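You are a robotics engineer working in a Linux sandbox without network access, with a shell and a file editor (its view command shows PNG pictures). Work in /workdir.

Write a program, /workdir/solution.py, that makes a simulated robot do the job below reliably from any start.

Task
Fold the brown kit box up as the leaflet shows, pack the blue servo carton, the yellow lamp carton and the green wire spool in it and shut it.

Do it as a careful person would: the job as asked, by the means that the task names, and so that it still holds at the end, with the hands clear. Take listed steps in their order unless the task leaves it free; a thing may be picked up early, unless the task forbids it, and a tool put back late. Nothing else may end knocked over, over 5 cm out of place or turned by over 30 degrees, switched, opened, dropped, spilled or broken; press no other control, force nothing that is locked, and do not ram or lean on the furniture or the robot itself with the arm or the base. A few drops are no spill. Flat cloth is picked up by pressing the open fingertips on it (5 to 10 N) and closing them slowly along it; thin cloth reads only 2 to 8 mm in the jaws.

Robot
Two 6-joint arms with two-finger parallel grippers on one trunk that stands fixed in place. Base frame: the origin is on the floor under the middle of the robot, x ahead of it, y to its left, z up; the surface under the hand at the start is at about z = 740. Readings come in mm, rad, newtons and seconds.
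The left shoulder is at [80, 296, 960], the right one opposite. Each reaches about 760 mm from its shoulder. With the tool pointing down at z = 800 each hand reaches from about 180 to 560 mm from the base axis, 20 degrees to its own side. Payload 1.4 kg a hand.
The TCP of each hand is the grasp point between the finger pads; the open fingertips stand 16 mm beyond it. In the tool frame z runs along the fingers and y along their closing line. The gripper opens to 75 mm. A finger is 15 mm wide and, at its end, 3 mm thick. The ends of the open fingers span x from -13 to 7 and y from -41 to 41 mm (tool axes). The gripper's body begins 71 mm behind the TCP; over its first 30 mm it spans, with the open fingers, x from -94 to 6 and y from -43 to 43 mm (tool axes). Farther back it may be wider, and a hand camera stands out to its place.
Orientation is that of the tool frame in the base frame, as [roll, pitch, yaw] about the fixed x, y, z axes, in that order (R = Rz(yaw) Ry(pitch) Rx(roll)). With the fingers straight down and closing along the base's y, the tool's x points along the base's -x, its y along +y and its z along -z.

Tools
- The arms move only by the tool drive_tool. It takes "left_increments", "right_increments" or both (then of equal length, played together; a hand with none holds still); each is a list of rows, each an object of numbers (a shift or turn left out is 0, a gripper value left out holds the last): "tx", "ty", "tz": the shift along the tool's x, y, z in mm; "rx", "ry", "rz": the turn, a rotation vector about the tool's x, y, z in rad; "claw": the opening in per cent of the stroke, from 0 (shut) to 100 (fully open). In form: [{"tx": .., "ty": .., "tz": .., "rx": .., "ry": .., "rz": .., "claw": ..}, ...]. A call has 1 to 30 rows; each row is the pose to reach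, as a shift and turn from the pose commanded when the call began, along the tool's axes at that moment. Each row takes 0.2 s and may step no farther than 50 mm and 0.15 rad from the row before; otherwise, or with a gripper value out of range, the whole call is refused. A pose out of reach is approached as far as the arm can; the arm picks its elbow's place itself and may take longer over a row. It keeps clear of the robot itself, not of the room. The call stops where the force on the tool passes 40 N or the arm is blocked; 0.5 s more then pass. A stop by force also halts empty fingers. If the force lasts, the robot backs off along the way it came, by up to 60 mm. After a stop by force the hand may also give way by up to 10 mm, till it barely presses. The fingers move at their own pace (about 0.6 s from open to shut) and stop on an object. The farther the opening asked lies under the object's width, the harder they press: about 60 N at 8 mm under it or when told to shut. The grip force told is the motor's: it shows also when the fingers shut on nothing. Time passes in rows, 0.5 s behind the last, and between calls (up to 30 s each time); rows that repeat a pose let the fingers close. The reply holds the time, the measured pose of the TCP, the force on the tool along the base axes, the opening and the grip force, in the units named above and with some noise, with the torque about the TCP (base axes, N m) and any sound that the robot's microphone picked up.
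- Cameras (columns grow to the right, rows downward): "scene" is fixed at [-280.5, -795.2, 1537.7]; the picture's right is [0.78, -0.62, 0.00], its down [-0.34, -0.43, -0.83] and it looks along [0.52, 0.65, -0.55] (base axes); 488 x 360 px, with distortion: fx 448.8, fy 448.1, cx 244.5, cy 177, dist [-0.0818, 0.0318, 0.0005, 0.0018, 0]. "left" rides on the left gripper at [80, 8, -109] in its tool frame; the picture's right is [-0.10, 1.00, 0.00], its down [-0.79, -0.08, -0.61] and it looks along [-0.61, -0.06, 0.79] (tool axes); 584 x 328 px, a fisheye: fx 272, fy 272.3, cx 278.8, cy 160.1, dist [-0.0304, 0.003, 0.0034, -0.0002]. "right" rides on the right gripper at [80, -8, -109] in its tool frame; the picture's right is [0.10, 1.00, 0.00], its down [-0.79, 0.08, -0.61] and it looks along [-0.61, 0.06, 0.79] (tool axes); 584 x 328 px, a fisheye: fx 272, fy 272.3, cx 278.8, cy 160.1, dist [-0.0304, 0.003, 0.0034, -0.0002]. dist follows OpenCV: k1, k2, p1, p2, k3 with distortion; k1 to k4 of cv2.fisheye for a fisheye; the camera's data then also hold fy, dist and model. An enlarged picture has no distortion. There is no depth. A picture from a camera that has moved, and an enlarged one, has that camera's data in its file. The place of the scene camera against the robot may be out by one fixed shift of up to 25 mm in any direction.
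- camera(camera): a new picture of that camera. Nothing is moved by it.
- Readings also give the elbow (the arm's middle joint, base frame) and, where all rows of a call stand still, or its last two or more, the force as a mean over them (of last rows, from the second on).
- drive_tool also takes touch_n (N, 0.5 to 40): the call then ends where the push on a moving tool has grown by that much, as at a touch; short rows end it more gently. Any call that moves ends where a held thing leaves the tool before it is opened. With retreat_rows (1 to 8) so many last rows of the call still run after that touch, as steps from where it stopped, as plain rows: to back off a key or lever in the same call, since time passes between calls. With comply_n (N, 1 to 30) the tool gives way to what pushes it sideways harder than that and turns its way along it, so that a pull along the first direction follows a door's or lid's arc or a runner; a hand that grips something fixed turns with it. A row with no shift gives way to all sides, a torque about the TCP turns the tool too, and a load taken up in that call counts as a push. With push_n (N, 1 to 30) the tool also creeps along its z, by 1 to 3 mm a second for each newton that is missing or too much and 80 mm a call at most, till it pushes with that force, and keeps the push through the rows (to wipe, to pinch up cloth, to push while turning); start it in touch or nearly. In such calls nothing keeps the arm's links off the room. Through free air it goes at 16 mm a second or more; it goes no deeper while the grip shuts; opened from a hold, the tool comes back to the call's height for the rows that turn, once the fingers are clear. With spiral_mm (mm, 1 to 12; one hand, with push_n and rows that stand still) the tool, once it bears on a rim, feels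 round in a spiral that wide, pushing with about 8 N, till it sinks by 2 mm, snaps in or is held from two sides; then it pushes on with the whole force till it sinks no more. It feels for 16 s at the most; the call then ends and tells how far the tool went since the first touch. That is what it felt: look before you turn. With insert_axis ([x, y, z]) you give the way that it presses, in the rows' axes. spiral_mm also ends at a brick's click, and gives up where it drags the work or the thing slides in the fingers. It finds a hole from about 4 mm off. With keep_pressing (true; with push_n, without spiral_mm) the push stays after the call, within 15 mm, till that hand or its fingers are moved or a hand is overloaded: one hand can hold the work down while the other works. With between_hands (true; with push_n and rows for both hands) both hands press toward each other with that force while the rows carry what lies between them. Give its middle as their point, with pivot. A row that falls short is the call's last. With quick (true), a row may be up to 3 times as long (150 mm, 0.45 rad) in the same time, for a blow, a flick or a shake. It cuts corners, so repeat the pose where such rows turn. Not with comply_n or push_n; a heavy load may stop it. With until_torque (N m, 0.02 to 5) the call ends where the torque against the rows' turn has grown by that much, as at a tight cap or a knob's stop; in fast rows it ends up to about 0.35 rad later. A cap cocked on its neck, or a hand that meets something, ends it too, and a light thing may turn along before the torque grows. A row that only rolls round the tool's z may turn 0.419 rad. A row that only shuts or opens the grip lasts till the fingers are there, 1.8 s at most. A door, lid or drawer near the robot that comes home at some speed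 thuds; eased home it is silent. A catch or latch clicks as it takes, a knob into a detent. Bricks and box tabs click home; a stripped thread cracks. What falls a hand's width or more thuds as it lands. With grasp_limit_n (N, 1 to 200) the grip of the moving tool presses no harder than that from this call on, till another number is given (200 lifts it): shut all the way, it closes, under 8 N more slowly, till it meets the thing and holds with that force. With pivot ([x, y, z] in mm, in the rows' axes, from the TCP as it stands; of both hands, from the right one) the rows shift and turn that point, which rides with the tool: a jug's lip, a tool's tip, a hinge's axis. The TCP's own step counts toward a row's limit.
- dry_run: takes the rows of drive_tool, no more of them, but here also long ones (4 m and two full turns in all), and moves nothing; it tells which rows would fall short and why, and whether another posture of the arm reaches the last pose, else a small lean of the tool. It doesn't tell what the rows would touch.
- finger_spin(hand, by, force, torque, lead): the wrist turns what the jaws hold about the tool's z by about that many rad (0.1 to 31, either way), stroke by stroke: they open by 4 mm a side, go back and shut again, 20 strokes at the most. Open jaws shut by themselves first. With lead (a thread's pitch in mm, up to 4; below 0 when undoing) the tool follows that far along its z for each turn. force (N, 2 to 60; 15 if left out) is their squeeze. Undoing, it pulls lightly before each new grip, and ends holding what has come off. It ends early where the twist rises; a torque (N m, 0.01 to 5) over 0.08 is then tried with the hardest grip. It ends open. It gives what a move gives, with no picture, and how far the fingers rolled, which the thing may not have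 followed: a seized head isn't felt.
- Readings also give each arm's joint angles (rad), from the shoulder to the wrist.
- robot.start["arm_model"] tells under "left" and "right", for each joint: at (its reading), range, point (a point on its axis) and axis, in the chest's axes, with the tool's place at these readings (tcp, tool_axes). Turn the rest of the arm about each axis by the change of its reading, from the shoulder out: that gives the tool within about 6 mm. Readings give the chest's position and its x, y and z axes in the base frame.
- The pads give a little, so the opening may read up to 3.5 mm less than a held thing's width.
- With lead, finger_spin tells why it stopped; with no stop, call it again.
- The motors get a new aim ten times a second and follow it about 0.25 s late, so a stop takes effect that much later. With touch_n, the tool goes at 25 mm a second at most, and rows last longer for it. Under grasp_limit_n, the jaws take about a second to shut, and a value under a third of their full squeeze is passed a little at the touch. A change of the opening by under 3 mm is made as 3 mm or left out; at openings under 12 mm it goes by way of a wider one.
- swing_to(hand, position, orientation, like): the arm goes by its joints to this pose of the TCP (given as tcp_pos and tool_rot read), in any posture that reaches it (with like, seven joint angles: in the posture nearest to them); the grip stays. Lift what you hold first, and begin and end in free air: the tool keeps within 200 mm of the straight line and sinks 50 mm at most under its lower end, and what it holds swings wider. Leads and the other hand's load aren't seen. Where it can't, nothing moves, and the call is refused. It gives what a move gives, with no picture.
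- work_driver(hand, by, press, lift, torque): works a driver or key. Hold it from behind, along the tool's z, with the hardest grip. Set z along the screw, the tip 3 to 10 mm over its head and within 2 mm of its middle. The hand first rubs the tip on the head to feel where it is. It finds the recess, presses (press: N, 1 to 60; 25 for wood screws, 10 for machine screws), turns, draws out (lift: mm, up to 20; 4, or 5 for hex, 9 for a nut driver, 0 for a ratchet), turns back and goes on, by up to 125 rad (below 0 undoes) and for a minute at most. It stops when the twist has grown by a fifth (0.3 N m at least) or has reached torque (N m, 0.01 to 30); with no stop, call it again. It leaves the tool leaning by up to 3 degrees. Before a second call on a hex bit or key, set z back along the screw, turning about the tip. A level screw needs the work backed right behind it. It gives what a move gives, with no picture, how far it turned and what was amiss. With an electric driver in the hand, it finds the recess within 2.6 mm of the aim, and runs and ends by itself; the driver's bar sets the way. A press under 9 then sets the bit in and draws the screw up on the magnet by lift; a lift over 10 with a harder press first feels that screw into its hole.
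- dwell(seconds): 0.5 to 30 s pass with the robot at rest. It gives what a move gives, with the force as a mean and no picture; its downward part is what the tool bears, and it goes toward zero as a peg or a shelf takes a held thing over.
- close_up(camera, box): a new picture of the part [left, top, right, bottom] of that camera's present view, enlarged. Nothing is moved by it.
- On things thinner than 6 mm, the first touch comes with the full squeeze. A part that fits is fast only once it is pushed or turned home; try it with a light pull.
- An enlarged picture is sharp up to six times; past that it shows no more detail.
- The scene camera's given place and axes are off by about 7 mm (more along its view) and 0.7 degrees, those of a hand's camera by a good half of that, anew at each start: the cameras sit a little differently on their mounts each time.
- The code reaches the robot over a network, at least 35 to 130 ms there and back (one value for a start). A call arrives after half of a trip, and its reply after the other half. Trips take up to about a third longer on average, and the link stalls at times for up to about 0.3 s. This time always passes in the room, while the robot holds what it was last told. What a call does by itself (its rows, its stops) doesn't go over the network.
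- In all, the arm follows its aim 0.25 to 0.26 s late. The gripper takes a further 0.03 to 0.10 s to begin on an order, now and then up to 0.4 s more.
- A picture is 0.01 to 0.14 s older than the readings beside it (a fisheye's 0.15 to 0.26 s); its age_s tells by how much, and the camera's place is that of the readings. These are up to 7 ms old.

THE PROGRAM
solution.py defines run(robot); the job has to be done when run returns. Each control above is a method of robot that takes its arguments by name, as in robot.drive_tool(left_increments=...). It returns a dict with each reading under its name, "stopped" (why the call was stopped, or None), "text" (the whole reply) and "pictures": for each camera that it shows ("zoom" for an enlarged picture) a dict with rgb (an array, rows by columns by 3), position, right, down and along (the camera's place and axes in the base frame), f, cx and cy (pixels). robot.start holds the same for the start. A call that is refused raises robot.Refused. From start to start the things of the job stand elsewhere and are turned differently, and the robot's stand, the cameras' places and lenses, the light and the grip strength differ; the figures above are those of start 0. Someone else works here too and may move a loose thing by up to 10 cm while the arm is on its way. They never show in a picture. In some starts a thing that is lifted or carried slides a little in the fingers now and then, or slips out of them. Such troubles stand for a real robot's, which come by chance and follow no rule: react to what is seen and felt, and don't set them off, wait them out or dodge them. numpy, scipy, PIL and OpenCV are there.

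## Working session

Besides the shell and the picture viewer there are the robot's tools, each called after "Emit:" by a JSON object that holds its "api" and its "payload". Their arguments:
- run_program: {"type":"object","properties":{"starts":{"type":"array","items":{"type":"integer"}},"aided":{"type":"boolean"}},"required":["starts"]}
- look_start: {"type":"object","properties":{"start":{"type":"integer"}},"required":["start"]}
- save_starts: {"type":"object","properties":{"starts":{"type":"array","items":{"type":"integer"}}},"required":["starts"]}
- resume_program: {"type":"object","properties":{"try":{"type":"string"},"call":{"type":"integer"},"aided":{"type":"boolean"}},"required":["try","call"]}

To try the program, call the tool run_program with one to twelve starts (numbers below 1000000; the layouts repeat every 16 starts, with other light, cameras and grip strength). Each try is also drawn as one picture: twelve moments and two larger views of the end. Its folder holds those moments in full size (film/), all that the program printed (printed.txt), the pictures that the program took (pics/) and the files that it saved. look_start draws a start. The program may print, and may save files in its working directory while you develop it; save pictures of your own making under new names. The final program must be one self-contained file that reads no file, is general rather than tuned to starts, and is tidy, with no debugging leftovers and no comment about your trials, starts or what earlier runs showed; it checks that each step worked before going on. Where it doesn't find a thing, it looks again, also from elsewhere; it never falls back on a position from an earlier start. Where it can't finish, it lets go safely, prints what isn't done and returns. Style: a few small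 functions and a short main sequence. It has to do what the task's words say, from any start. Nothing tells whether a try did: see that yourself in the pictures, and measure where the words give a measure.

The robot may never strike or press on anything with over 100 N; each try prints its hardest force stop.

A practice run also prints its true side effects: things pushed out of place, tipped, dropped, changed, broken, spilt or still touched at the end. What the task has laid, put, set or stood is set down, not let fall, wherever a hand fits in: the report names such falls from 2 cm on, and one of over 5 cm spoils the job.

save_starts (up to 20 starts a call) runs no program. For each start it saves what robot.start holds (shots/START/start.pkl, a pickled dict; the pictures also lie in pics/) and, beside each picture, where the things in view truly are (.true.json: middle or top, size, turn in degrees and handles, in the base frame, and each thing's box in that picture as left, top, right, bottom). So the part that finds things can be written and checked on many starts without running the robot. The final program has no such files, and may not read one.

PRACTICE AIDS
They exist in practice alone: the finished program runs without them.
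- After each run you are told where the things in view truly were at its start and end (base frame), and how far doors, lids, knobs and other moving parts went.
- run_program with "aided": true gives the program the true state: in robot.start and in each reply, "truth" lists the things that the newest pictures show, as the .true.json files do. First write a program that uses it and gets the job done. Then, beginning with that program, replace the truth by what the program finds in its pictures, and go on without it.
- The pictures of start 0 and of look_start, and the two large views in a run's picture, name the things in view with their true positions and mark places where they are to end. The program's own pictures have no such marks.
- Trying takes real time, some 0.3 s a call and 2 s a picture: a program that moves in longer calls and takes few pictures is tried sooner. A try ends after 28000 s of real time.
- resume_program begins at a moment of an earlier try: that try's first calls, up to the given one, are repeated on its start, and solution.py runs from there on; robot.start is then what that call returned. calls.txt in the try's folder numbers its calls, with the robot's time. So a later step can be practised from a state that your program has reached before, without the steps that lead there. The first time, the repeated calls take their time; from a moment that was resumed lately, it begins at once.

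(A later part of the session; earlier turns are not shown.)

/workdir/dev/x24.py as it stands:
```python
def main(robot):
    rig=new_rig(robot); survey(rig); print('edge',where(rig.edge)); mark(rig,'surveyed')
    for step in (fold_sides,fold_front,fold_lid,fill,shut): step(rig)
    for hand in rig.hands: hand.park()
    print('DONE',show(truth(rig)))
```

```bash
cd /workdir/dev; ls; wc -l p*.py x_common.py x24.py; cat mk.sh; cat p6_fold.py
```

```text
a.out
an10.py
an11.py
an12.py
an13.py
an14.py
an15.py
an2.py
an20.py
an21.py
an22.py
an23.py
an24.py
an25.py
an26.py
an27.py
an28.py
an29.py
an3.py
an30.py
an31.py
an32.py
an33.py
an34.py
an35.py
an4.py
an40.py
an41.py
an5.py
an50.py
an51.py
an52.py
an53.py
an6.py
an7.py
an8.py
an9.py
b.out
build.sh
cal0.pkl
cal1.pkl
cal_057_start1.pkl
cal_057_start13.pkl
cal_057_start4.pkl
cal_057_start6.pkl
call.sh
counter
dv.sh
e1.py
ed.py
fake.py
last.sh
layouts.py
leaflets.pkl
lib.py
lib2.py
lid.sh
logs.py
mk.sh
o1.txt
o2.txt
old_p4_055.py
old_p4_058.py
old_p4_hand.py
old_p5_a.py
old_p6_048.py
old_p6_055.py
old_p6_058.py
old_p6_059.py
old_p6_060.py
old_p6_062.py
old_p6_block.py
old_p6_pad.py
old_p6_pry.py
old_p7_055.py
old_p7_058.py
old_p7_060.py
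old_p9_060.py
old_see_058.py
old_see_059.py
old_survey_058.py
old_x_common.py
outline.pkl
p1_geom.py
p2_cam.py
p3_box.py
p4_hand.py
p5_see.py
p5_survey.py
p6_fold.py
p7_lid.py
p8_pack.py
p9_main.py
ps.log
sim.py
sim_0.pkl
sim_0.txt
sim_1.pkl
sim_1.txt
sim_10.pkl
sim_10.txt
sim_11.pkl
sim_11.txt
sim_12.pkl
sim_12.txt
sim_13.pkl
sim_13.txt
sim_14.pkl
sim_14.txt
sim_15.pkl
sim_15.txt
sim_2.pkl
sim_2.txt
sim_3.pkl
sim_3.txt
sim_4.pkl
sim_4.txt
sim_5.pkl
sim_5.txt
sim_6.pkl
sim_6.txt
sim_7.pkl
sim_7.txt
sim_8.pkl
sim_8.txt
sim_9.pkl
sim_9.txt
sim_a.log
t1.py
t10.py
t11.py
t12.py
t13.py
t14.py
t15.py
t16.py
t17.py
t18.py
t19.py
t2.py
t20.py
t21.out
t21.py
t22.py
t23.py
t24.py
t25.py
t26.py
t27.py
t28.py
t29.py
t3.py
t30.py
t31.py
t4.py
t40.py
t41.py
t42.py
t5.py
t6.py
t7.py
t8.py
t9.py
top.py
tr.py
vis0.py
vw.py
x1.py
x10.py
x11.py
x12.py
x13.py
x14.py
x15.py
x16.py
x17.py
x18.py
x19.py
x2.py
x20.py
x21.py
x22.py
x23.py
x24.py
x25.py
x26.py
x27.py
x28.py
x3.py
x30.py
x31.py
x4.py
x5.py
x6.py
x7.py
x8.py
x9.py
x_common.py
   191 p1_geom.py
   107 p2_cam.py
    78 p3_box.py
   243 p4_hand.py
   345 p5_see.py
   187 p5_survey.py
   499 p6_fold.py
   107 p7_lid.py
   117 p8_pack.py
    99 p9_main.py
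    86 x_common.py
     5 x24.py
  2064 total
#!/bin/sh
cd /workdir/dev; cat p1_geom.py p2_cam.py p3_box.py p4_hand.py p5_see.py p5_survey.py p6_fold.py p7_lid.py p8_pack.py p9_main.py > lib2.py; cat lib2.py x_common.py $1 > ../solution.py; python3 -m py_compile ../solution.py


# ---------------------------------------------------------------- sharing out the work and placing the box for it

DOWN = rot(Y, 180)
TIP = np.array([-1.0, 0.0, TIP_Z])
HOLD = -17.0 * Z
SIDES, RAISED = ("right side", "left side"), 21
STATIONS = {"right side": (410, -60, 155), "left side": (380, -60, 150), "left back ear": (400, -60, 148), "right front ear": (400, -60, 148),
            "right back ear": (400, -40, 210), "left front ear": (400, -40, 210), "inner wall": (400, -40, 180), "back wall": (400, -10, 180),
            "right lid wing": (425, 30, 52), "left lid wing": (425, -30, 128), "lid flap": (420, -30, 108), "lid": (410, -20, 175)}


class Plan(NamedTuple):
    """Which hand does a piece of work, by which of its paths, and by which path the other hand holds the box."""
    merit: float = -np.inf
    hand: Hand = None
    path: int = 0
    hold: int = 0


def leanings(tilts):
    """Turns of the tool in which the fingers lean from straight down in all directions."""
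    tilt, heading, roll = grid(tilts, np.arange(0, 360, 30), np.arange(0, 360, 30))
    keep = (tilt > 0) | (heading == 0)
    return (rot(rot(Z, heading) @ X, tilt) @ rot(Z, roll) @ DOWN)[keep]


def holding(rig, low=(-60, -55), high=(60, 55)):
    """The work of a hand that holds the base down somewhere in this part of it."""
    spots = np.c_[rig.random.uniform(low, high, (2000, 2)), np.full(2000, CARD)]
    holds = frame(spots, rig.random.choice(leanings((0, 10, 20, 29)), len(spots))) @ frame(-TIP)

    def stages_for(box):
        return [Stage(box, box.pose @ frame(70 * Z) @ holds), Stage(box, box.pose @ frame(2 * Z) @ holds, 0, HOLD)]

    return Work(stages_for, ["base", "table"], 2 + 2 * holds[:, 2, 2] + rig.random.uniform(0, 0.2, len(spots)))


def pair_up(hand, stages, paths, ease, cost, hold, best):
    """The best plan so far, or a better one in which a hand takes one of these paths while the other holds the box."""
    holds = hold.stages_for(stages[0].box)
    holds[1] = holds[1]._replace(box=stages[-2].box)
    helps, steady = hand.other.shortlist(holds, hold.touched, hold.cost, margin=12)
    theirs = np.concatenate([hand.other.chain.balls(stage.pose[helps], stage.width) for stage in holds[1::3]], 1)
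    for n, own in list(zip(paths, ease))[::1 + len(paths) // 40]:
        if not len(helps) or own - cost[n] < best.merit + 0.05:
            break
        balls = np.array([hand.chain.balls(stage.pose[n], stage.width) for stage in stages])
        joint = np.minimum(np.minimum(steady, own), (gap(balls[:, None], theirs).min(0) - 20) / 25)
        merit = np.where(joint > 0, joint - hold.cost[helps] - cost[n], -np.inf)
        best = Plan(merit.max(), hand, n, helps[merit.argmax()]) if merit.max() > best.merit else best
    return best


def share_out(rig, stages, work, hold=None, least=-np.inf):
    """The best plan for a piece of work, with more than the least merit; it is 1 where all is easy. With none, it names no hand."""
    best = Plan(least)
    for hand in rig.hands:
        paths, ease = hand.shortlist(stages, work.touched, work.cost, best.merit)
        if len(paths):
            best = pair_up(hand, stages, paths, ease, work.cost, hold, best) if hold else Plan(ease[0] - work.cost[paths[0]], hand, paths[0])
    return best


def place_of(box):
    return np.r_[box.pose[:2, 3], yaw_of(box.pose) % 360]


def room_at(rig, places):
    """How far the box would be from other things and from tipping off the table at these places (x, y, yaw), and how far it would hang over."""
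    box, poses = rig.box.at(np.eye(4)), level(*np.moveaxis(places, -1, 0), TABLE_Z)
    frames = np.array([*box.frames.values()])[EDGE_PANEL[::4]]
    rim = (frames[:, :3, :3] @ EDGE_POINT[::4, :, None])[..., 0] + frames[:, :3, 3]
    points = apply(poses, rim)
    free = distances([block for name, block in rig.things.items() if name != "table" and not packed(rig, name)], points).min((-1, -2))
    return np.minimum(free, rig.inland(apply(poses, (-40 * Y, 60 * Y))).min(-1) - 25), (-rig.inland(points[..., rim[:, 2] < 8, :])).max(-1).clip(0)


def way_to(rig, place):
    """Places by which the box can slide to a place without meeting anything; None if there are none."""
    start = place_of(rig.box)
    least = min(12, room_at(rig, start)[0] - 1)
    for detour in np.linspace(0, 1, 60):
        middle = start + (place - start) * rig.random.uniform(0, 1, 3) + detour * rig.random.normal(0, (60, 60, 10))
        stops = np.array([start, middle, place] if detour else [start, place])
        if room_at(rig, np.linspace(stops[:-1], stops[1:], 12))[0].min() > least:
            return stops[1:]
    return None


def better_way(rig, work, hold, station, merit):
    """The way to a place near the station where a piece of work has more than this merit; None if there is none."""
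    offsets = rig.random.normal(0, (45, 70, 20), (600, 3)) * np.linspace(0, 2, 600)[:, None]
    free, overhang = room_at(rig, station + offsets)
    cost = norm(offsets / (250, 350, 130), axis=1) + overhang / 800 + (50 - free).clip(0) / 120
    stages, best = work.stages_for(rig.box), None
    for judged, n in enumerate([n for n in np.argsort(cost) if free[n] > 14][:200]):
        pose = level(*(station + offsets[n]), TABLE_Z)
        moved = [stage._replace(box=stage.box.at(pose), pose=pose @ inv(rig.box.pose) @ stage.pose) for stage in stages]
        plan = share_out(rig, moved, work, hold, max(merit, -1.5))
        way = way_to(rig, station + offsets[n]) if plan.hand else None
        if way is not None:
            best, merit = way, plan.merit + 0.1
        if best is not None and merit > 0.5 - judged / 80:
            break
    return best


def arrange(rig, work, hold, station):
    """Plan a piece of work. Where the box stands badly for it, it is slid to a better place first, and items in the way are put aside."""
    def nearness(name):
        return min(norm(rig.things[name].pose[:2, 3] - spot[:2]) for spot in (station, place_of(rig.box)))

    loose = sorted((name for name in ITEMS if not packed(rig, name) and nearness(name) < 330), key=nearness)
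    slid = 0 if max(rig.box.angles[name] for name in SIDES) > 45 else 3
    while True:
        plan = share_out(rig, work.stages_for(rig.box), work, hold)
        poor = plan.merit < (-0.3 if not slid else -9)
        way = better_way(rig, work, hold, np.array(station), plan.merit + 0.3) if poor and slid < 3 else None
        print('  plan', where(rig.box.pose), round(plan.merit, 2), plan.hand and plan.hand.side, 'way', way if way is None else way.round().tolist())
        if way is not None:
            slid += 1
            all(slide(rig, place) for place in way)
        elif plan.hand:
            return plan
        elif loose:
            put_aside(rig, loose.pop(0), station)
        else:
            raise Trouble("the work is out of reach")


def take_place(rig, work, plan):
    """The hand goes to its first stage and looks; gives its path as the box then stands."""
    first = work.path(rig.box, plan.path)[0]
    plan.hand.travel(first.pose, first.width)
    confirm(plan.hand)
    return work.path(rig.box, plan.path)


def take_over(rig, work, plan):
    """One hand works alone; gives that hand and its path."""
    plan.hand.other.park()
    return plan.hand, take_place(rig, work, plan)


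def take_places(rig, work, hold, station):
    """One hand holds the box down and the other goes to its first stage; gives that hand, its path and the rest of the holder's."""
    plan = arrange(rig, work, hold, station)
    hand, helper = plan.hand, plan.hand.other
    if gap(hand.balls(), helper.balls(np.array([stage.pose for stage in hold.path(rig.box, plan.hold)[:2]]))).min() < 40:
        hand.park()
    above, on, *rest = take_place(rig, hold, Plan(0, helper, plan.hold))
    helper.drive(helper.plan(above.pose) + helper.plan(frame(12 * Z) @ on.pose) + helper.plan(frame(-2 * Z) @ on.pose, step=8)
                 + helper.plan(helper.goal, force=HOLD, point=TIP))
    if apply(helper.pose(), TIP)[2] > apply(on.pose, TIP)[2] + 5:
        raise Trouble("the holding hand came down on something")
    print('  hold', helper.side, apply(inv(rig.box.pose) @ helper.pose(), (6, 0, TIP_Z)), (inv(rig.box.pose) @ helper.pose())[:3, 2].round(2).tolist())
    first, *stages = take_place(rig, work, plan)
    hand.move(first.pose)
    print('  work', hand.side, (inv(rig.box.pose) @ stages[0].pose)[:3, [0, 2, 3]].T.round(2).tolist())
    return hand, stages, rest


def leave(hand, *poses):
    """Take the working hand away by these poses, then the holding one."""
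    helper = hand.other
    hand.drive([row for pose in poses for row in hand.plan(pose)], others=helper.plan(helper.goal, force=HOLD, point=TIP))
    helper.move(helper.goal, frame(70 * Z) @ helper.goal)


# ---------------------------------------------------------------- moves of one hand

def set_of(peak):
    """The angle that a crease springs back to."""
    return 0.6 * np.maximum(peak - 13, 0)


def low_corner(turns):
    """The tool's x of the fingertips' lower corner."""
    return -1 - 7 * np.sign(turns[..., 2, 0].round(3))


def pry(rig, name):
    """One finger holds the card down, the other takes a flap's edge, and the hand tilts."""
    print('PRY', name)
    tabs = name == "inner wall"
    edge = apply(inv(Box(rig.box.pose).frame(name)) @ rig.box.frame(name), (BOUNDS[name][1][0] - 3 * tabs, 0, -CARD / 2))
    back, press, flat = min(70.5 - edge[0], 32), -19 * Z, edge[2] < 1.5
    wide, narrow = 75, edge[0] + back
    along, lean, side, tilt = grid(np.linspace(-1, 1, 7) * (20 if tabs else 58), np.arange(-36, 37, 6), (1, -1), (42, 35, 28, 21))
    turns = rot(X, lean) @ rot(Z, 90 * side) @ DOWN

    def tips(width):
        return np.c_[low_corner(turns), side * (width / 2 + 1.5), 0 * side + TIP_Z]

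    def poses(box, width, slope, height=0):
        inner = frame((-back, 0, CARD / 2 + height) + np.multiply.outer(along, Y), rot(-Y, slope) @ turns)
        return Box(box.pose).frame(name) @ inner @ frame(-tips(width))

    def stages_for(box):
        return [Stage(box, poses(box, wide, -2, max(edge[2], 0) + 45), wide), Stage(box, poses(box, wide, -2), wide, press),
                Stage(box.folded({name: 60}), poses(box, narrow, tilt), wide)]

    lying = ["table", name, *(panel for panel in PANELS if rig.box.frame(panel)[2, 2] > 0.7)]
    work = Work(stages_for, lying, abs(lean) / 70 + abs(along) / 400 + (42 - tilt) / 50)
    plan = arrange(rig, work, None, STATIONS[name if name in SIDES else "inner wall"])
    hand, (above, on, _) = take_over(rig, work, plan)
    box, n, grip = rig.box, plan.path, 12 if flat else 8
    tip = tips(narrow)[n]
    between = tip * (1, 0.5 if flat else 0.8, 1)
    print('  along', along[n], 'lean', lean[n], 'side', side[n], 'tilt', tilt[n])
    rows = hand.plan(above.pose) + hand.plan(frame(8 * Z) @ on.pose) + hand.plan(on.pose, step=8)
    rows += hand.plan(on.pose, force=press, point=between) + hand.plan(poses(box, narrow, -2)[n], narrow, press, between)
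    if hand.drive(rows + hand.plan(hand.goal, 0, press, between)[-1:] * 2, grip):
        trace(hand, 'squeezed')
        hand.move(poses(box, narrow - 4, tilt)[n], force=press, point=tip, step=35, grip=grip)
        trace(hand, 'tilted')
    rows = hand.plan(hand.goal @ frame((tips(narrow - 4) - tips(wide))[n]), wide, press / 4, tip)
    hand.drive(rows + hand.plan(poses(box, wide, tilt / 2, 25)[n]) + hand.plan(poses(box, wide, -2, 75)[n], step=30))
    crease = "wall top" if tabs else name
    review(hand, {crease: box.angles[crease] + 9})


def finger_points(opening):
    """Points on the fingers' outer edges, in the tool frame."""
    z = np.arange(TIP_Z, -45, -3)
    x, y = np.interp(z, *FINGER_SLOPE) + 1.8 * (z > 15), 0.95 + np.interp(z, *FINGER_THICKNESS)
    return np.vstack([np.c_[a + 0 * z, s * (b + opening / 2), z] for a, b in ((FINGER_EDGE_X, y), (x, y / 2 + 1.5)) for s in (1, -1)])


def carrying(rig, name, peak=0, shift=np.zeros(3)):
    """The work of pinching a side and turning it to a peak angle, or of sliding the box by it by a shift (x, y, yaw)."""
    (low, high), random, rest, count = BOUNDS[name], rig.random, rig.box.angles[name], 4000
    tips = random.uniform((8, low[1] + 10, 0), (high[0] - 10, high[1] - 10, 0), (count, 3))
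    least, most = (86, 87) if rig.locked else (rest, max(rest + 10, min(rest + 48, 90)))
    lean, hold = random.uniform((-60, least), (60, most), (count, 2)).T
    grips = frame(tips, rot(Z, lean) @ rot(Y, -90) @ rot(Z, random.choice((90, 270), count))) @ frame(-TIP)
    short = np.radians(hold - rest)
    around = frame(np.c_[high[0] * (np.cos(short) - 1), 0 * short, np.minimum(10 - high[0] * np.sin(short), 0)]) @ grips
    keep = apply(rig.box.frame(name, hold) @ around, finger_points(44))[..., 2].min(1) > TABLE_Z + 0.5
< truncated 57 characters >[keep]

    def stages_for(box):
        states = [box.at(level(*(place_of(box) + share * shift), TABLE_Z)) for share in np.linspace(0, 1, 4)]
        held = [(state, np.maximum(hold, peak * share)) for state, share in zip(states, (0, 0.7, 0.85, 1))] + [(states[-1], hold)]
        first, last, left = box.frame(name, hold), states[-1].frame(name, hold), states[-1].folded({name: hold.mean()})
        ways = [(frame(up * Z), frame(back * X)) for up, back in ((40, 28), (0, 28), (0, 0))]
        return [*(Stage(box, up @ first @ back @ around, 44) for up, back in ways),
                *(Stage(state.folded({name: angle.mean()}), state.frame(name, angle) @ grips, CARD) for state, angle in held),
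                *(Stage(left, up @ last @ back @ grips, 36) for up, back in ways[::-1])]

    cost = abs(lean) / 150 + tips[:, 0] / 200 + (tips[:, 0] - 29).clip(0) / 10
    return Work(stages_for, [name, "table"], cost[keep] + (hold - rest) / 100)


def carry(rig, name, work, plan, rest):
    """Do a work of carrying, after which the side should rest at this angle."""
    hand, (above, near, around, *held, opened, clear, away) = take_over(rig, work, plan)
    hand.move(above.pose, near.pose, around.pose)
    hand.drive(linger(hand.plan(around.pose, 20), 1) + hand.plan(held[0].pose, 0, step=12) + hand.plan(held[0].pose, 0)[-1:] * 3)
    trace(hand, f'pinched {name} {apply(inv(truth(rig).frame(name)) @ held[0].pose, TIP)} {(inv(rig.box.pose) @ held[0].pose)[:3, 2].round(2).tolist()}')
    done = hand.move(*(stage.pose for stage in held), force=-3 * Z)
    trace(hand, 'carried')
    if not done:
        raise Trouble("the box cannot be carried by its side")
    hand.drive(linger(hand.plan(opened.pose, opened.width), 2) + hand.plan(clear.pose) + hand.plan(away.pose))
    rig.box = away.box.folded(rig.locked)
    review(hand, {} if rig.locked else {name: rest})


def slide(rig, place):
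    """Take the box by a raised side and slide it to a place, in as many goes as that needs; False if no hand can."""
    for _ in range(6):
        way = place - place_of(rig.box)
        if norm(way / (1, 1, 0.5)) < 14:
            break
        for share in np.array([1, 0.5, 0.3]) / np.ceil(abs(way[2]) / 70 + 0.01):
            works = [(name, carrying(rig, name, shift=share * way)) for name in SIDES if rig.box.angles[name] > 45]
            plan, name, work = max(((share_out(rig, work.stages_for(rig.box), work), name, work) for name, work in works), key=lambda option: option[0].merit)
            if plan.merit > 0:
                break
        if not plan.hand:
            return False
        print('SLIDE', (share * way).round(), name, plan.hand.side, round(plan.merit, 2))
        carry(rig, name, work, plan, rig.box.angles[name])
        if share > 0.9:
            break
    return True


def turn_up(rig, name):
    """Pinch a side that has been pried up and turn it past upright."""
    print('TURN', name)
    work = carrying(rig, name, 115)
    carry(rig, name, work, arrange(rig, work, None, STATIONS[name]), 53)


def ease_of_turning(rig, name):
    """The merit of turning a side up where the box stands, once it has been pried."""
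    pried = copy(rig)
    pried.box = rig.box if rig.box.angles[name] > RAISED else rig.box.folded({name: 30})
    work = carrying(pried, name, 115)
    return share_out(rig, work.stages_for(pried.box), work).merit


# ---------------------------------------------------------------- moves of two hands

FRONT = ("front wall", "wall top", "inner wall")
LOCKED = dict.fromkeys((*FRONT, *SIDES, "right front ear", "left front ear"), 89.5)
SPRUNG = [{**dict.fromkeys(LOCKED, 86), **dict(zip(FRONT, angles))} for angles in ((52, 45, 62), (52, 48, 35), (52, 48, 8), (15, 42, 15))]


def from_above(stages):
    """The stages, led by two in which the hand comes down to the first."""
    box, poses, width, _ = stages[0]
    return [Stage(box, frame(height * Z) @ poses, width) for height in (55, 10)] + stages


def bend(hand, stages, most, hold=HOLD, share=0.7, slack=np.inf):
    """Follow the stages against the card's spring, adding force up to the most where the hand falls short.

    The other hand presses down and holds against the push."""
    helper, extra = hand.other, np.zeros(3)
    anchor = apply(helper.pose(), TIP)
    for _, pose, width, force in stages:
        for _ in range(2):
            rows = hand.plan(frame((apply(helper.pose(), TIP) - anchor) * (1, 1, 0)) @ pose, width, force + extra, TIP, step=15)
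            against = helper.plan(helper.goal, force=hold - (force + extra) * (share, share, 0), point=TIP)
            if not hand.drive(rows, others=against) and "held thing" not in (hand.rig.reply["stopped"] or ""):
                raise Trouble("a hand was stopped")
            lag = apply(hand.goal, TIP) - apply(hand.pose(), TIP)
            trace(hand, f'{force @ rig_axes(hand)} {extra @ rig_axes(hand)} lag{lag @ rig_axes(hand)} {(apply(helper.pose(), TIP) - anchor) @ rig_axes(hand)}')
            extra = extra + 0.5 * hand.shortfall(TIP)
            extra *= min(1, most / (norm(extra) + 1e-9))
            if norm(lag) < 6 or norm(extra) > 0.99 * most:
                break
        if hand.opening() > width + 4.5:
            hand.drive(linger(hand.plan(hand.goal, width, force + extra, TIP), 3))
        if norm(lag) > slack or hand.opening() > width + 4.5:
            raise Trouble("the card does not give way")


def touching(box, name, spots, turns):
    """Poses with these turns in which the shut fingers, their tip led toward spots (x, y, 0) of a panel, first touch its outer face.

    Also gives by how much their shaft, 10 mm or more above the tip, meets the panel before the tip does."""
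    panel, (low, high) = box.frame(name), BOUNDS[name]
    fingers = (finger_points(0) - TIP) @ np.swapaxes(turns, -1, -2)
    local = spots[:, None] + fingers @ panel[:3, :3]
    depth = np.where(((local[..., :2] > low[:2] - 4) & (local[..., :2] < high[:2] + 4)).all(-1), local[..., 2], -50)
    back = depth.max(-1).clip(0)
    poses = frame(apply(panel, spots - np.multiply.outer(back + CARD / 2, Z)), turns) @ frame(-TIP)
    return poses, np.where(fingers[..., 2] > 10, depth, -50).max(-1) - np.where(fingers[..., 2] < 5, depth, -50).max(-1)


def push(rig, name, peak, touch, spring, cost):
    """Push a panel round to a peak angle with the shut fingers, hold it there and let it come back.

    The touch gives the fingers' poses for a state of the box, the spring the card's force for an angle and a strain."""
    rest = rig.box.angles[name]

    def stages_for(box):
        angles = (rest - 20, *np.linspace(rest + 20, peak - 12, int((peak - rest) / 25)), peak)
        return from_above([Stage(box.folded({name: max(angle, rest)}), touch(box.folded({name: angle})), 0,
                                 box.frame(name, angle)[:3, 2] * spring(angle, max(angle - max(rest, set_of(angle)), 0))) for angle in angles])

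    hand, stages, _ = take_places(rig, Work(stages_for, [name, PANELS[name][0]], cost - cost.min()), holding(rig), STATIONS[name])
    bend(hand, stages, 3)
    rig.ask("dwell", seconds=6 if peak > 120 else 0.5)
    trace(hand, 'held')
    back = [pose for box, pose, *_ in stages[1:] if box.angles[name] > 50][::-1]
    leave(hand, *back, frame(60 * Z) @ back[-1])
    review(hand, {name: 88, **{side: 80 for side in SIDES if side == PANELS[name][0]}})


def push_side(rig, name, peak):
    print('PUSH', name, peak)
    turns, inward = leanings((0, 10, 20, 30)), Box(np.eye(4)).frame(name, 90)[:3, 2]
    push(rig, name, peak, lambda box: touching(box, name, np.tile(36 * X, (len(turns), 1)), box.pose[:3, :3] @ turns)[0],
         lambda angle, strain: 0.1 * strain + 0.78 * max(angle - 136, 0), 2 * norm(turns[:, :, 2] - unit(inward - 2.5 * Z), axis=1))


def push_ear(rig, name):
    """The hand turns along with the ear, so that the fingers touch it with their tip alone."""
    print('PUSH', name)
    turns, (far, height, follow) = rig.random.choice(leanings((0, 10, 20, 30)), 9000), rig.random.uniform((40, -6, 0), (46, 8, 0.9), (9000, 3)).T
    spots = np.c_[far, height * np.sign(rig.box.frame(name)[2, 1]), 0 * far]

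    def touch(box):
        return touching(box, name, spots, rot(-box.frame(name)[:3, 1], follow * (box.angles[name] - 80)) @ box.pose[:3, :3] @ turns)

    cost, side = (height + 6) / 100 + follow / 5, [rig.box.blocks()[PANELS[name][0]]]
    for angle in np.linspace(rig.box.angles[name], 160, 6):
        poses, overhang = touch(rig.box.folded({name: angle}))
        cost += (overhang + 1).clip(0) / 14 + (4 - distances(side, apply(poses, finger_points(0))).min((1, 2))).clip(0) / 5
    turns, spots, follow, cost = (each[np.argsort(cost)[:2000]] for each in (turns, spots, follow, cost))
    push(rig, name, 162, lambda box: touch(box)[0], lambda angle, strain: 0.03 * strain, cost)


def twist(rig, name, peak):
    """Pinch a wing or the flap, turn it round its crease to a peak angle, and hold it there."""
    print('TWIST', name, peak)
    (low, high), random = BOUNDS[name], rig.random
    tips, lean = random.uniform((12, low[1], 0), (high[0], high[1], 0), (9000, 3)), random.uniform(-125, 125, 9000)
    grips = frame(tips, rot(Z, lean) @ rot(Y, -90) @ rot(Z, random.choice((90, 270), 9000))) @ frame(-TIP)
    outline = OUTLINES[name][:, :2].astype(np.float32)
    inside = np.array([[cv2.pointPolygonTest(outline, p[:2], True) for p in apply(grip, (TIP, TIP - 14 * Z, TIP - 42 * Z))] for grip in grips])
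    grips = grips[(inside[:, 0] > 10) & (inside[:, 1] > 5) & (inside[:, 2] < 0) & (grips[:, :3, 2] @ rig.box.frame(name)[2, :3] < 0.3)]
    fingers = apply(inv(rig.box.frame("lid")) @ rig.box.frame(name, peak) @ grips, finger_points(CARD))
    cramped = (CARD / 2 + 3 - np.where(fingers[..., 0] < BOUNDS["lid"][1][0], fingers[..., 2], 50).min(1)).clip(0)
    last, planned = max(set_of(peak), rig.box.angles[name]), min(peak, 138)

    def stages_for(box):
        rest = box.angles[name]
        steps = [(rest, 50, 45), (rest, 0, 45), *((a, 0, 0) for a in np.linspace(rest, planned, 5)), (last, 0, 25), (last, 55, 25)]
        return [Stage(box.folded({name: angle}), box.frame(name, angle) @ grips @ frame(-back * Z), width) for angle, back, width in steps]

    hold = holding(rig, (-50, -55), (50, 10))
    hand, (around, pinched, *_, opened, away), _ = take_places(rig, Work(stages_for, [name, *BACK], cramped / 4), hold, STATIONS[name])
    grip = inv(pinched.box.frame(name)) @ pinched.pose
    hand.drive(hand.plan(around.pose) + hand.plan(pinched.pose, 15) + hand.plan(pinched.pose, 0)[-1:] * 3)
    trace(hand, f'pinched {apply(grip, TIP)} {grip[:3, 2]} {apply(inv(truth(rig).frame(name)) @ hand.pose(), TIP)}')
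    hand.move(*(rig.box.frame(name, angle) @ grip for angle in np.linspace(rig.box.angles[name], peak, 8)))
    rig.ask("dwell", seconds=6 if peak > 130 else 0.5)
    trace(hand, 'held')
    hand.move(*(rig.box.frame(name, angle) @ grip for angle in np.linspace(peak, last, 4)))
    hand.drive(linger(hand.plan(opened.pose, opened.width), 2))
    leave(hand, away.pose)
    review(hand, {**({"lid flap": 5} if "wing" in name else {}), "lid": rig.box.angles["lid"], name: last})


# Creases of the front wall, the wall top and the inner wall; where the leading fingertip is, from the front wall's crease
# toward the lid and upward; the fingers' tilt and opening; the push toward the lid and upward.
RAISE = (((0, 26, 2), (-112, 7), 42, 0, (0, 0)), ((0, 26, 2), (-84, 8), 42, 0, (0, 0)),
         ((8, 40, 6), (-68, 26), 44, 0, (1.5, 0.7)), ((18, 45, 8), (-57, 47), 46, 0, (2, 1)),
         ((35, 47, 8), (-38, 63), 50, 25, (2, 1)), ((52, 48, 8), (-15, 70), 54, 50, (1.5, 0)),
         ((66, 52, 9), (3, 70), 55, 46, (1.5, -1.8)), ((75, 54, 9), (12, 70), 54, 44, (2, -2.5)),
         ((83, 54, 9), (19, 69), 52, 42, (3.5, -3)), ((90, 54, 9), (25, 67), 50, 41, (5, -4)), ((90, 54, 9), (26, 65), 48, 40, (4, -6)))
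WRAP = (((89, 64, 14), (29, 59), 42, 39, (2.5, -7)), ((89, 92, 17), (30, 46), 31, 38, (1.5, -8)),
        ((89, 98, 26), (33, 36), 17, 37, (0, -9)), ((89, 98, 36), (33, 29), 8, 36, (-1, -9)),
        ((89, 98, 48), (30, 23), 3, 32, (0, -9)), ((89, 95, 64), (23, 17), 0, 25, (0, -9)),
        ((90, 82, 83), (16, 14), 0, 17, (0, -6)), ((90, 80, 100), (3, 12), 0, 0, (0, -3)))


def roll_front(rig):
    """Push the front wall up, roll its top over the ears and squeeze the inner wall down till its tabs click."""
    print('ROLL')
    along, lean, side = grid((-15, 0, 15), np.arange(-32, 33, 4), (1, -1))

    def stages_for(box):
        stages = []
        for angles, (y, z), tilt, width, force in RAISE + WRAP:
            turns = rot(X, tilt) @ rot(Y, lean) @ rot(Z, 90 + 90 * side) @ DOWN
            tips = np.c_[low_corner(turns), -side * (width / 2 + 3 * (sum(angles) < 170)), 0 * side + TIP_Z]
            poses = box.pose @ frame((0, y - 81.5, z) + np.multiply.outer(along, X), turns) @ frame(-tips)
            stages.append(Stage(box.folded(dict(zip(FRONT, angles))), poses, width, box.pose[:3, :3] @ (0, *force)))
        return from_above(stages)

    work = Work(stages_for, ["table", *FRONT, "right front ear", "left front ear"], abs(lean) / 30 + abs(along) / 100)
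    hand, stages, _ = take_places(rig, work, holding(rig), STATIONS["inner wall"])
    bend(hand, stages[:-1], 6)
    end = stages[-1].pose
    for lower in range(4):
        hand.drive(linger(hand.plan(frame(-lower * Z) @ end, 0), 8))
        trace(hand, f'squeezed')
        if hand.opening() < 11:
            break
        hand.drive(linger(hand.plan(frame(-(lower + 1) * Z) @ end, hand.opening() + 12), 3))
    for grip, down in ((13, 18), (10, 20), (8, 18), (6, 12)):
        if not rig.clicks:
            hand.drive(linger(hand.plan(end, 0, -down * Z, TIP), 10), grip)
            trace(hand, f'eased {grip}')
    hand.drive(linger(hand.plan(end, 30), 2))
    leave(hand, frame(90 * Z) @ end)
    rig.locked, rig.box = {}, rig.box.folded(SPRUNG[1])
    if tell_apart(hand, LOCKED, *SPRUNG) is LOCKED:
        rig.locked = LOCKED
    else:
        rig.clicks = 0
    review(hand, {name: rig.box.angles[name] for name in SIDES})


def seat_front(rig):
    """Press on the wall top, so that the tabs go all the way home."""
    print('SEAT')
    turns = leanings((0, 10))
    spots = np.c_[rig.random.uniform(-30, 30, len(turns)), np.tile((-77.5, 51), (len(turns), 1))]

    def stages_for(box):
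        return from_above([Stage(box, box.pose @ frame(spots, turns) @ frame(-TIP), 0, -20 * Z)])

    work = Work(stages_for, FRONT, 3 * (1 + turns[:, 2, 2]) + abs(turns[:, 1, 1]))
    hand, (above, near, on) = take_over(rig, work, arrange(rig, work, None, STATIONS["inner wall"]))
    hand.move(above.pose, near.pose)
    hand.drive(hand.plan(on.pose, step=8) + linger(hand.plan(frame(-2 * Z) @ on.pose, force=on.force, point=TIP), 5))
    trace(hand, 'seated')
    hand.move(on.pose, above.pose)
    review(hand, {})
```

```bash
cd /workdir/dev; cat p9_main.py; cat p7_lid.py; cat x24.py
```

```text
# ---------------------------------------------------------------- the job

EARS = ("left back ear", "right front ear", "right back ear", "left front ear")


def until(rig, goal, done, move, tries):
    """Repeat a move till the goal is seen to be reached; after a trouble, let go and look at the box afresh."""
    troubles = 0
    for _ in range(tries):
        if done():
            return
        try:
            move()
        except (Trouble, rig.robot.Refused) as trouble:
            troubles += 1
            print('TROUBLE', trouble)
            if troubles > 3:
                raise Trouble(f"{goal} ({trouble})") from trouble
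            for hand in rig.hands:
                hand.let_go()
            rig.doubt = {name: max(doubt, 8) for name, doubt in rig.doubt.items()}
            inspect(rig.hands[troubles % 2])
    if not done():
        raise Trouble(goal)


def fold(rig, name, least, move, *how, tries=5):
    """Repeat a move till a crease stays folded by the least angle."""
    until(rig, f"folding the {name}", lambda: rig.box.angles[name] >= least, lambda: move(rig, *how), tries)


def folded(rig, names):
    return sum(rig.box.angles[name] for name in names)


def raise_side(rig, name, demands):
    """The next move for a side. While the box cannot be slid, prying goes on till the pinch meets ever lower demands."""
    angle, movable = rig.box.angles[name], max(rig.box.angles[side] for side in SIDES) > 45
    if angle > 45:
        push_side(rig, name, 147)
    elif angle > RAISED and (movable or ease_of_turning(rig, name) > next(demands, -9)):
        turn_up(rig, name)
    else:
        pry(rig, name)


def fold_sides(rig):
    for name in sorted(SIDES, key=lambda name: -ease_of_turning(rig, name)):
        fold(rig, name, 80, raise_side, name, iter((-0.3, -0.6, -1)), tries=18)
    mark(rig, 'sides')


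def fold_ears(rig):
    for name in EARS:
        fold(rig, name, 85, push_ear, name)


def fold_front(rig):
    def attempt():
        fold_ears(rig)
        until(rig, "lifting the inner wall", lambda: folded(rig, FRONT) > 23, lambda: pry(rig, "inner wall"), 8)
        fold_ears(rig)
        for name in SIDES:
            fold(rig, name, 82, push_side, name, 95)
        mark(rig, 'pried')
        roll_front(rig)
        if rig.locked:
            seat_front(rig)

    until(rig, "locking the front wall", lambda: rig.locked and rig.clicks, attempt, 6)
    mark(rig, 'front')


def fold_lid(rig):
    until(rig, "lifting the lid flap", lambda: folded(rig, BACK) > 26, lambda: pry(rig, "lid flap"), 8)
    fold(rig, "back wall", 33, raise_lid)
    mark(rig, 'raised')
    for name in WINGS:
        fold(rig, name, 78, twist, name, 154)
    fold(rig, "lid flap", 45, twist, "lid flap", 108)
    mark(rig, 'wings')


def fill(rig):
    arrange(rig, lowering(), tucking(), STATIONS["lid"])
    for name in ITEMS:
        until(rig, f"packing the {name}", lambda: packed(rig, name), lambda: pack(rig, name), 7)
    mark(rig, 'packed')


def shut(rig):
    def attempt():
        if not shut_lid(rig):
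            for name in WINGS:
                twist(rig, name, 158)

    until(rig, "shutting the lid", lambda: rig.box.angles["lid"] > 84, attempt, 5)


# ---------------------------------------------------------------- the lid

BACK, WINGS = ("back wall", "lid", "lid flap"), ("right lid wing", "left lid wing")
SHUT = dict.fromkeys(BACK, 90)


def raise_lid(rig):
    """Slip the shut fingers under the flap and push the lid and the back wall up."""
    print('RAISE LID')
    along, tilt, lean, side = grid((-30, 0, 30), (46, 52, 58), np.arange(-40, 41, 5), (1, -1))
    turns = rot(X, -tilt) @ rot(Y, lean) @ rot(Z, 90 + 90 * side) @ DOWN
    tips = np.c_[low_corner(turns), 0 * side, 0 * side + TIP_Z]

    def stages_for(box):
        stages = []
        for wall, lid, spot, under, force in ((0, 0, 212, -10, 0), (0, 0, 184, -7.5, 0), (5, 3, 172, 2, 0.3), (10, 14, 160, 4, 0.5), (12, 30, 135, 4, 0.7),
                                              (12, 43, 90, 4, 0.7), (12, 52, 45, 4, 0.7), (14, 52, 8, 4, 1), (32, 40, 6, 4, 3), (52, 34, 6, 4, 4),
                                              (72, 32, 6, 4, 4.5), (91, 32, 6, 4, 6)):
            bent = box.folded({"back wall": wall, "lid": lid})
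            tip = apply(inv(box.pose) @ bent.frame("lid"), (spot, 0, -under))
            poses = box.pose @ frame(tip + np.multiply.outer(along, X), turns) @ frame(-tips)
            stages.append(Stage(bent, poses, 0, force * bent.frame("lid", lid * (spot > 20))[:3, 2]))
        return from_above(stages)

    work = Work(stages_for, ["table", *BACK], abs(lean) / 80 + abs(along) / 150 + abs(tilt - 55) / 40)
    hand, stages, _ = take_places(rig, work, holding(rig, (-50, -55), (50, 0)), STATIONS["back wall"])
    bend(hand, stages, 3)
    rig.ask("dwell", seconds=6)
    trace(hand, 'held')
    leave(hand, frame(rig.box.pose[:3, :3] @ (0, 130, 10)) @ hand.goal)
    review(hand, {"back wall": 43, "lid": 23})


def lowering():
    """The work of the hand behind the lid: one finger pushes it over near its hinge, the other comes to rest on the back wall."""
    along, lean, side = grid((-30, 0, 30), np.arange(-30, 31, 5), (1, -1))

    def stages_for(box):
        wall, lid, stages = box.angles["back wall"], box.angles["lid"], []
        for angles, off, tilt, width, force in (((wall, lid), 45, 58, 10, 0), ((wall, lid), 12, 58, 10, 0), ((wall / 2 + 45, lid + 8), 0, 55, 20, 1.5),
                                                ((90, lid + 16), 0, 50, 36, 3.5), ((90, lid / 2 + 36), 0, 47, 38, 4.5),
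                                                ((90, 52), 0, 45, 38, 5), ((90, 62), 0, 45, 38, 5.5)):
            bent = box.folded(dict(zip(BACK, angles)))
            turns = rot(X, -tilt) @ rot(Y, lean) @ rot(Z, 90 + 90 * side) @ DOWN
            tips = np.c_[low_corner(turns), side * (width / 2 + 1.5), 0 * side + TIP_Z]
            tip = apply(inv(box.pose) @ bent.frame("lid"), (30, 0, -CARD / 2)) + off * Y
            poses = box.pose @ frame(tip + np.multiply.outer(along, X), turns) @ frame(-tips)
            stages.append(Stage(bent, poses, width, force * bent.frame("lid")[:3, 2]))
        return stages

    return Work(stages_for, BACK, abs(lean) / 60 + abs(along) / 150)


def tucking():
    """The work of the hand in front: it holds the front wall down, straddles the flap's crease, leads the flap in and presses the lid."""
    along, lean, side = grid((-30, 0, 30), np.arange(-35, 36, 5), (1, -1))

    def stages_for(box):
        flap = box.angles["lid flap"]

        def stage(state, tip, tilt, width, force=(0, 0, 0)):
            turns = rot(X, tilt) @ rot(Y, lean) @ rot(Z, 90 + 90 * side) @ DOWN
            tips = np.c_[low_corner(turns), -side * (width / 2 + 1), 0 * side + TIP_Z]
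            return Stage(state, box.pose @ frame(np.add(tip, np.multiply.outer(along, X)), turns) @ frame(-tips), width, box.pose[:3, :3] @ force)

        def straddle(lid, angle, loose=0, tilt=None, down=1):
            bent = box.folded(dict(zip(BACK, (90, lid, angle))))
            panels = [inv(box.pose) @ bent.frame(name) for name in BACK[1:]]
            top, front = apply(panels[0], (131, 0, -CARD / 2)), apply(panels[1], (24, 0, -CARD / 2))
            _, y, z = top - front
            force = -0.11 * (angle - flap) * panels[0][:3, 0] * (tilt is None) - down * Z
            return stage(bent, top, np.degrees(np.arctan2(z, y)) if tilt is None else tilt, np.hypot(y, z) + loose, force)

        closing, tucked, shut = (box.folded(dict(zip(BACK, angles))) for angles in ((90, 50), (90, 80, 95), (90, 90, 90)))
        return [stage(box, (0, -78, 121), 30, 0), stage(closing, (0, -78, 53), 30, 0, HOLD), stage(closing, (0, -110, 75), 30, 0),
                stage(closing, (0, -100, 170), 15, 10), stage(closing, (0, -10, 175), 5, 46), straddle(52, flap, 4, 5, 0), straddle(62, flap, 2, 5),
                straddle(65, flap + 14), straddle(67, flap / 2 + 60), straddle(69, 105), straddle(74, 105), straddle(80, 104),
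                stage(tucked, (0, -70, 112), 30, 36), stage(tucked, (0, -50, 95), 10, 0), stage(tucked, (0, -50, 70), 10, 0, -2 * Z),
                stage(shut, (0, -50, 51), 10, 0, -3 * Z)]

    return Work(stages_for, [*FRONT, "lid", "lid flap"], abs(lean) / 70 + abs(along) / 150)


def shut_lid(rig):
    """Push the lid over till its wings are inside, tuck the flap in and press the lid home; False if the wings caught on the sides."""
    print('SHUT')
    hand, stages, tuck = take_places(rig, lowering(), tucking(), STATIONS["lid"])
    helper, behind = hand.other, rig.box.pose[:3, :3] @ (0, -2, -5)
    bend(hand, stages, 3)
    helper.drive(helper.plan(helper.goal) + [row for stage in tuck[:2] for row in helper.plan(stage.pose, stage.width)])
    rig.box, rig.doubt["lid"] = rig.box.folded({"back wall": 89, "lid": 50}), UNSEEN
    observe(helper)
    entered = rig.box.angles["lid"] > 45
    if entered:
        helper.move(tuck[2].pose, width=tuck[2].width)
        bend(helper, tuck[3:-4], 4, behind, 1, 16)
        bend(helper, tuck[-4:], 8, behind, 1)
        rig.ask("dwell", seconds=4)
        trace(helper, 'pressed')
    hand.move(hand.goal, hand.goal @ frame(-60 * Z))
    helper.move(helper.goal, frame(70 * Z) @ helper.goal)
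    state = tell_apart(helper, SHUT, {"back wall": 88, "lid": 72, "lid flap": 60}, {"back wall": 50, "lid": 40, "lid flap": 60})
    if state is not SHUT:
        review(helper, state)
    return entered
def main(robot):
    rig=new_rig(robot); survey(rig); print('edge',where(rig.edge)); mark(rig,'surveyed')
    for step in (fold_sides,fold_front,fold_lid,fill,shut): step(rig)
    for hand in rig.hands: hand.park()
    print('DONE',show(truth(rig)))
```

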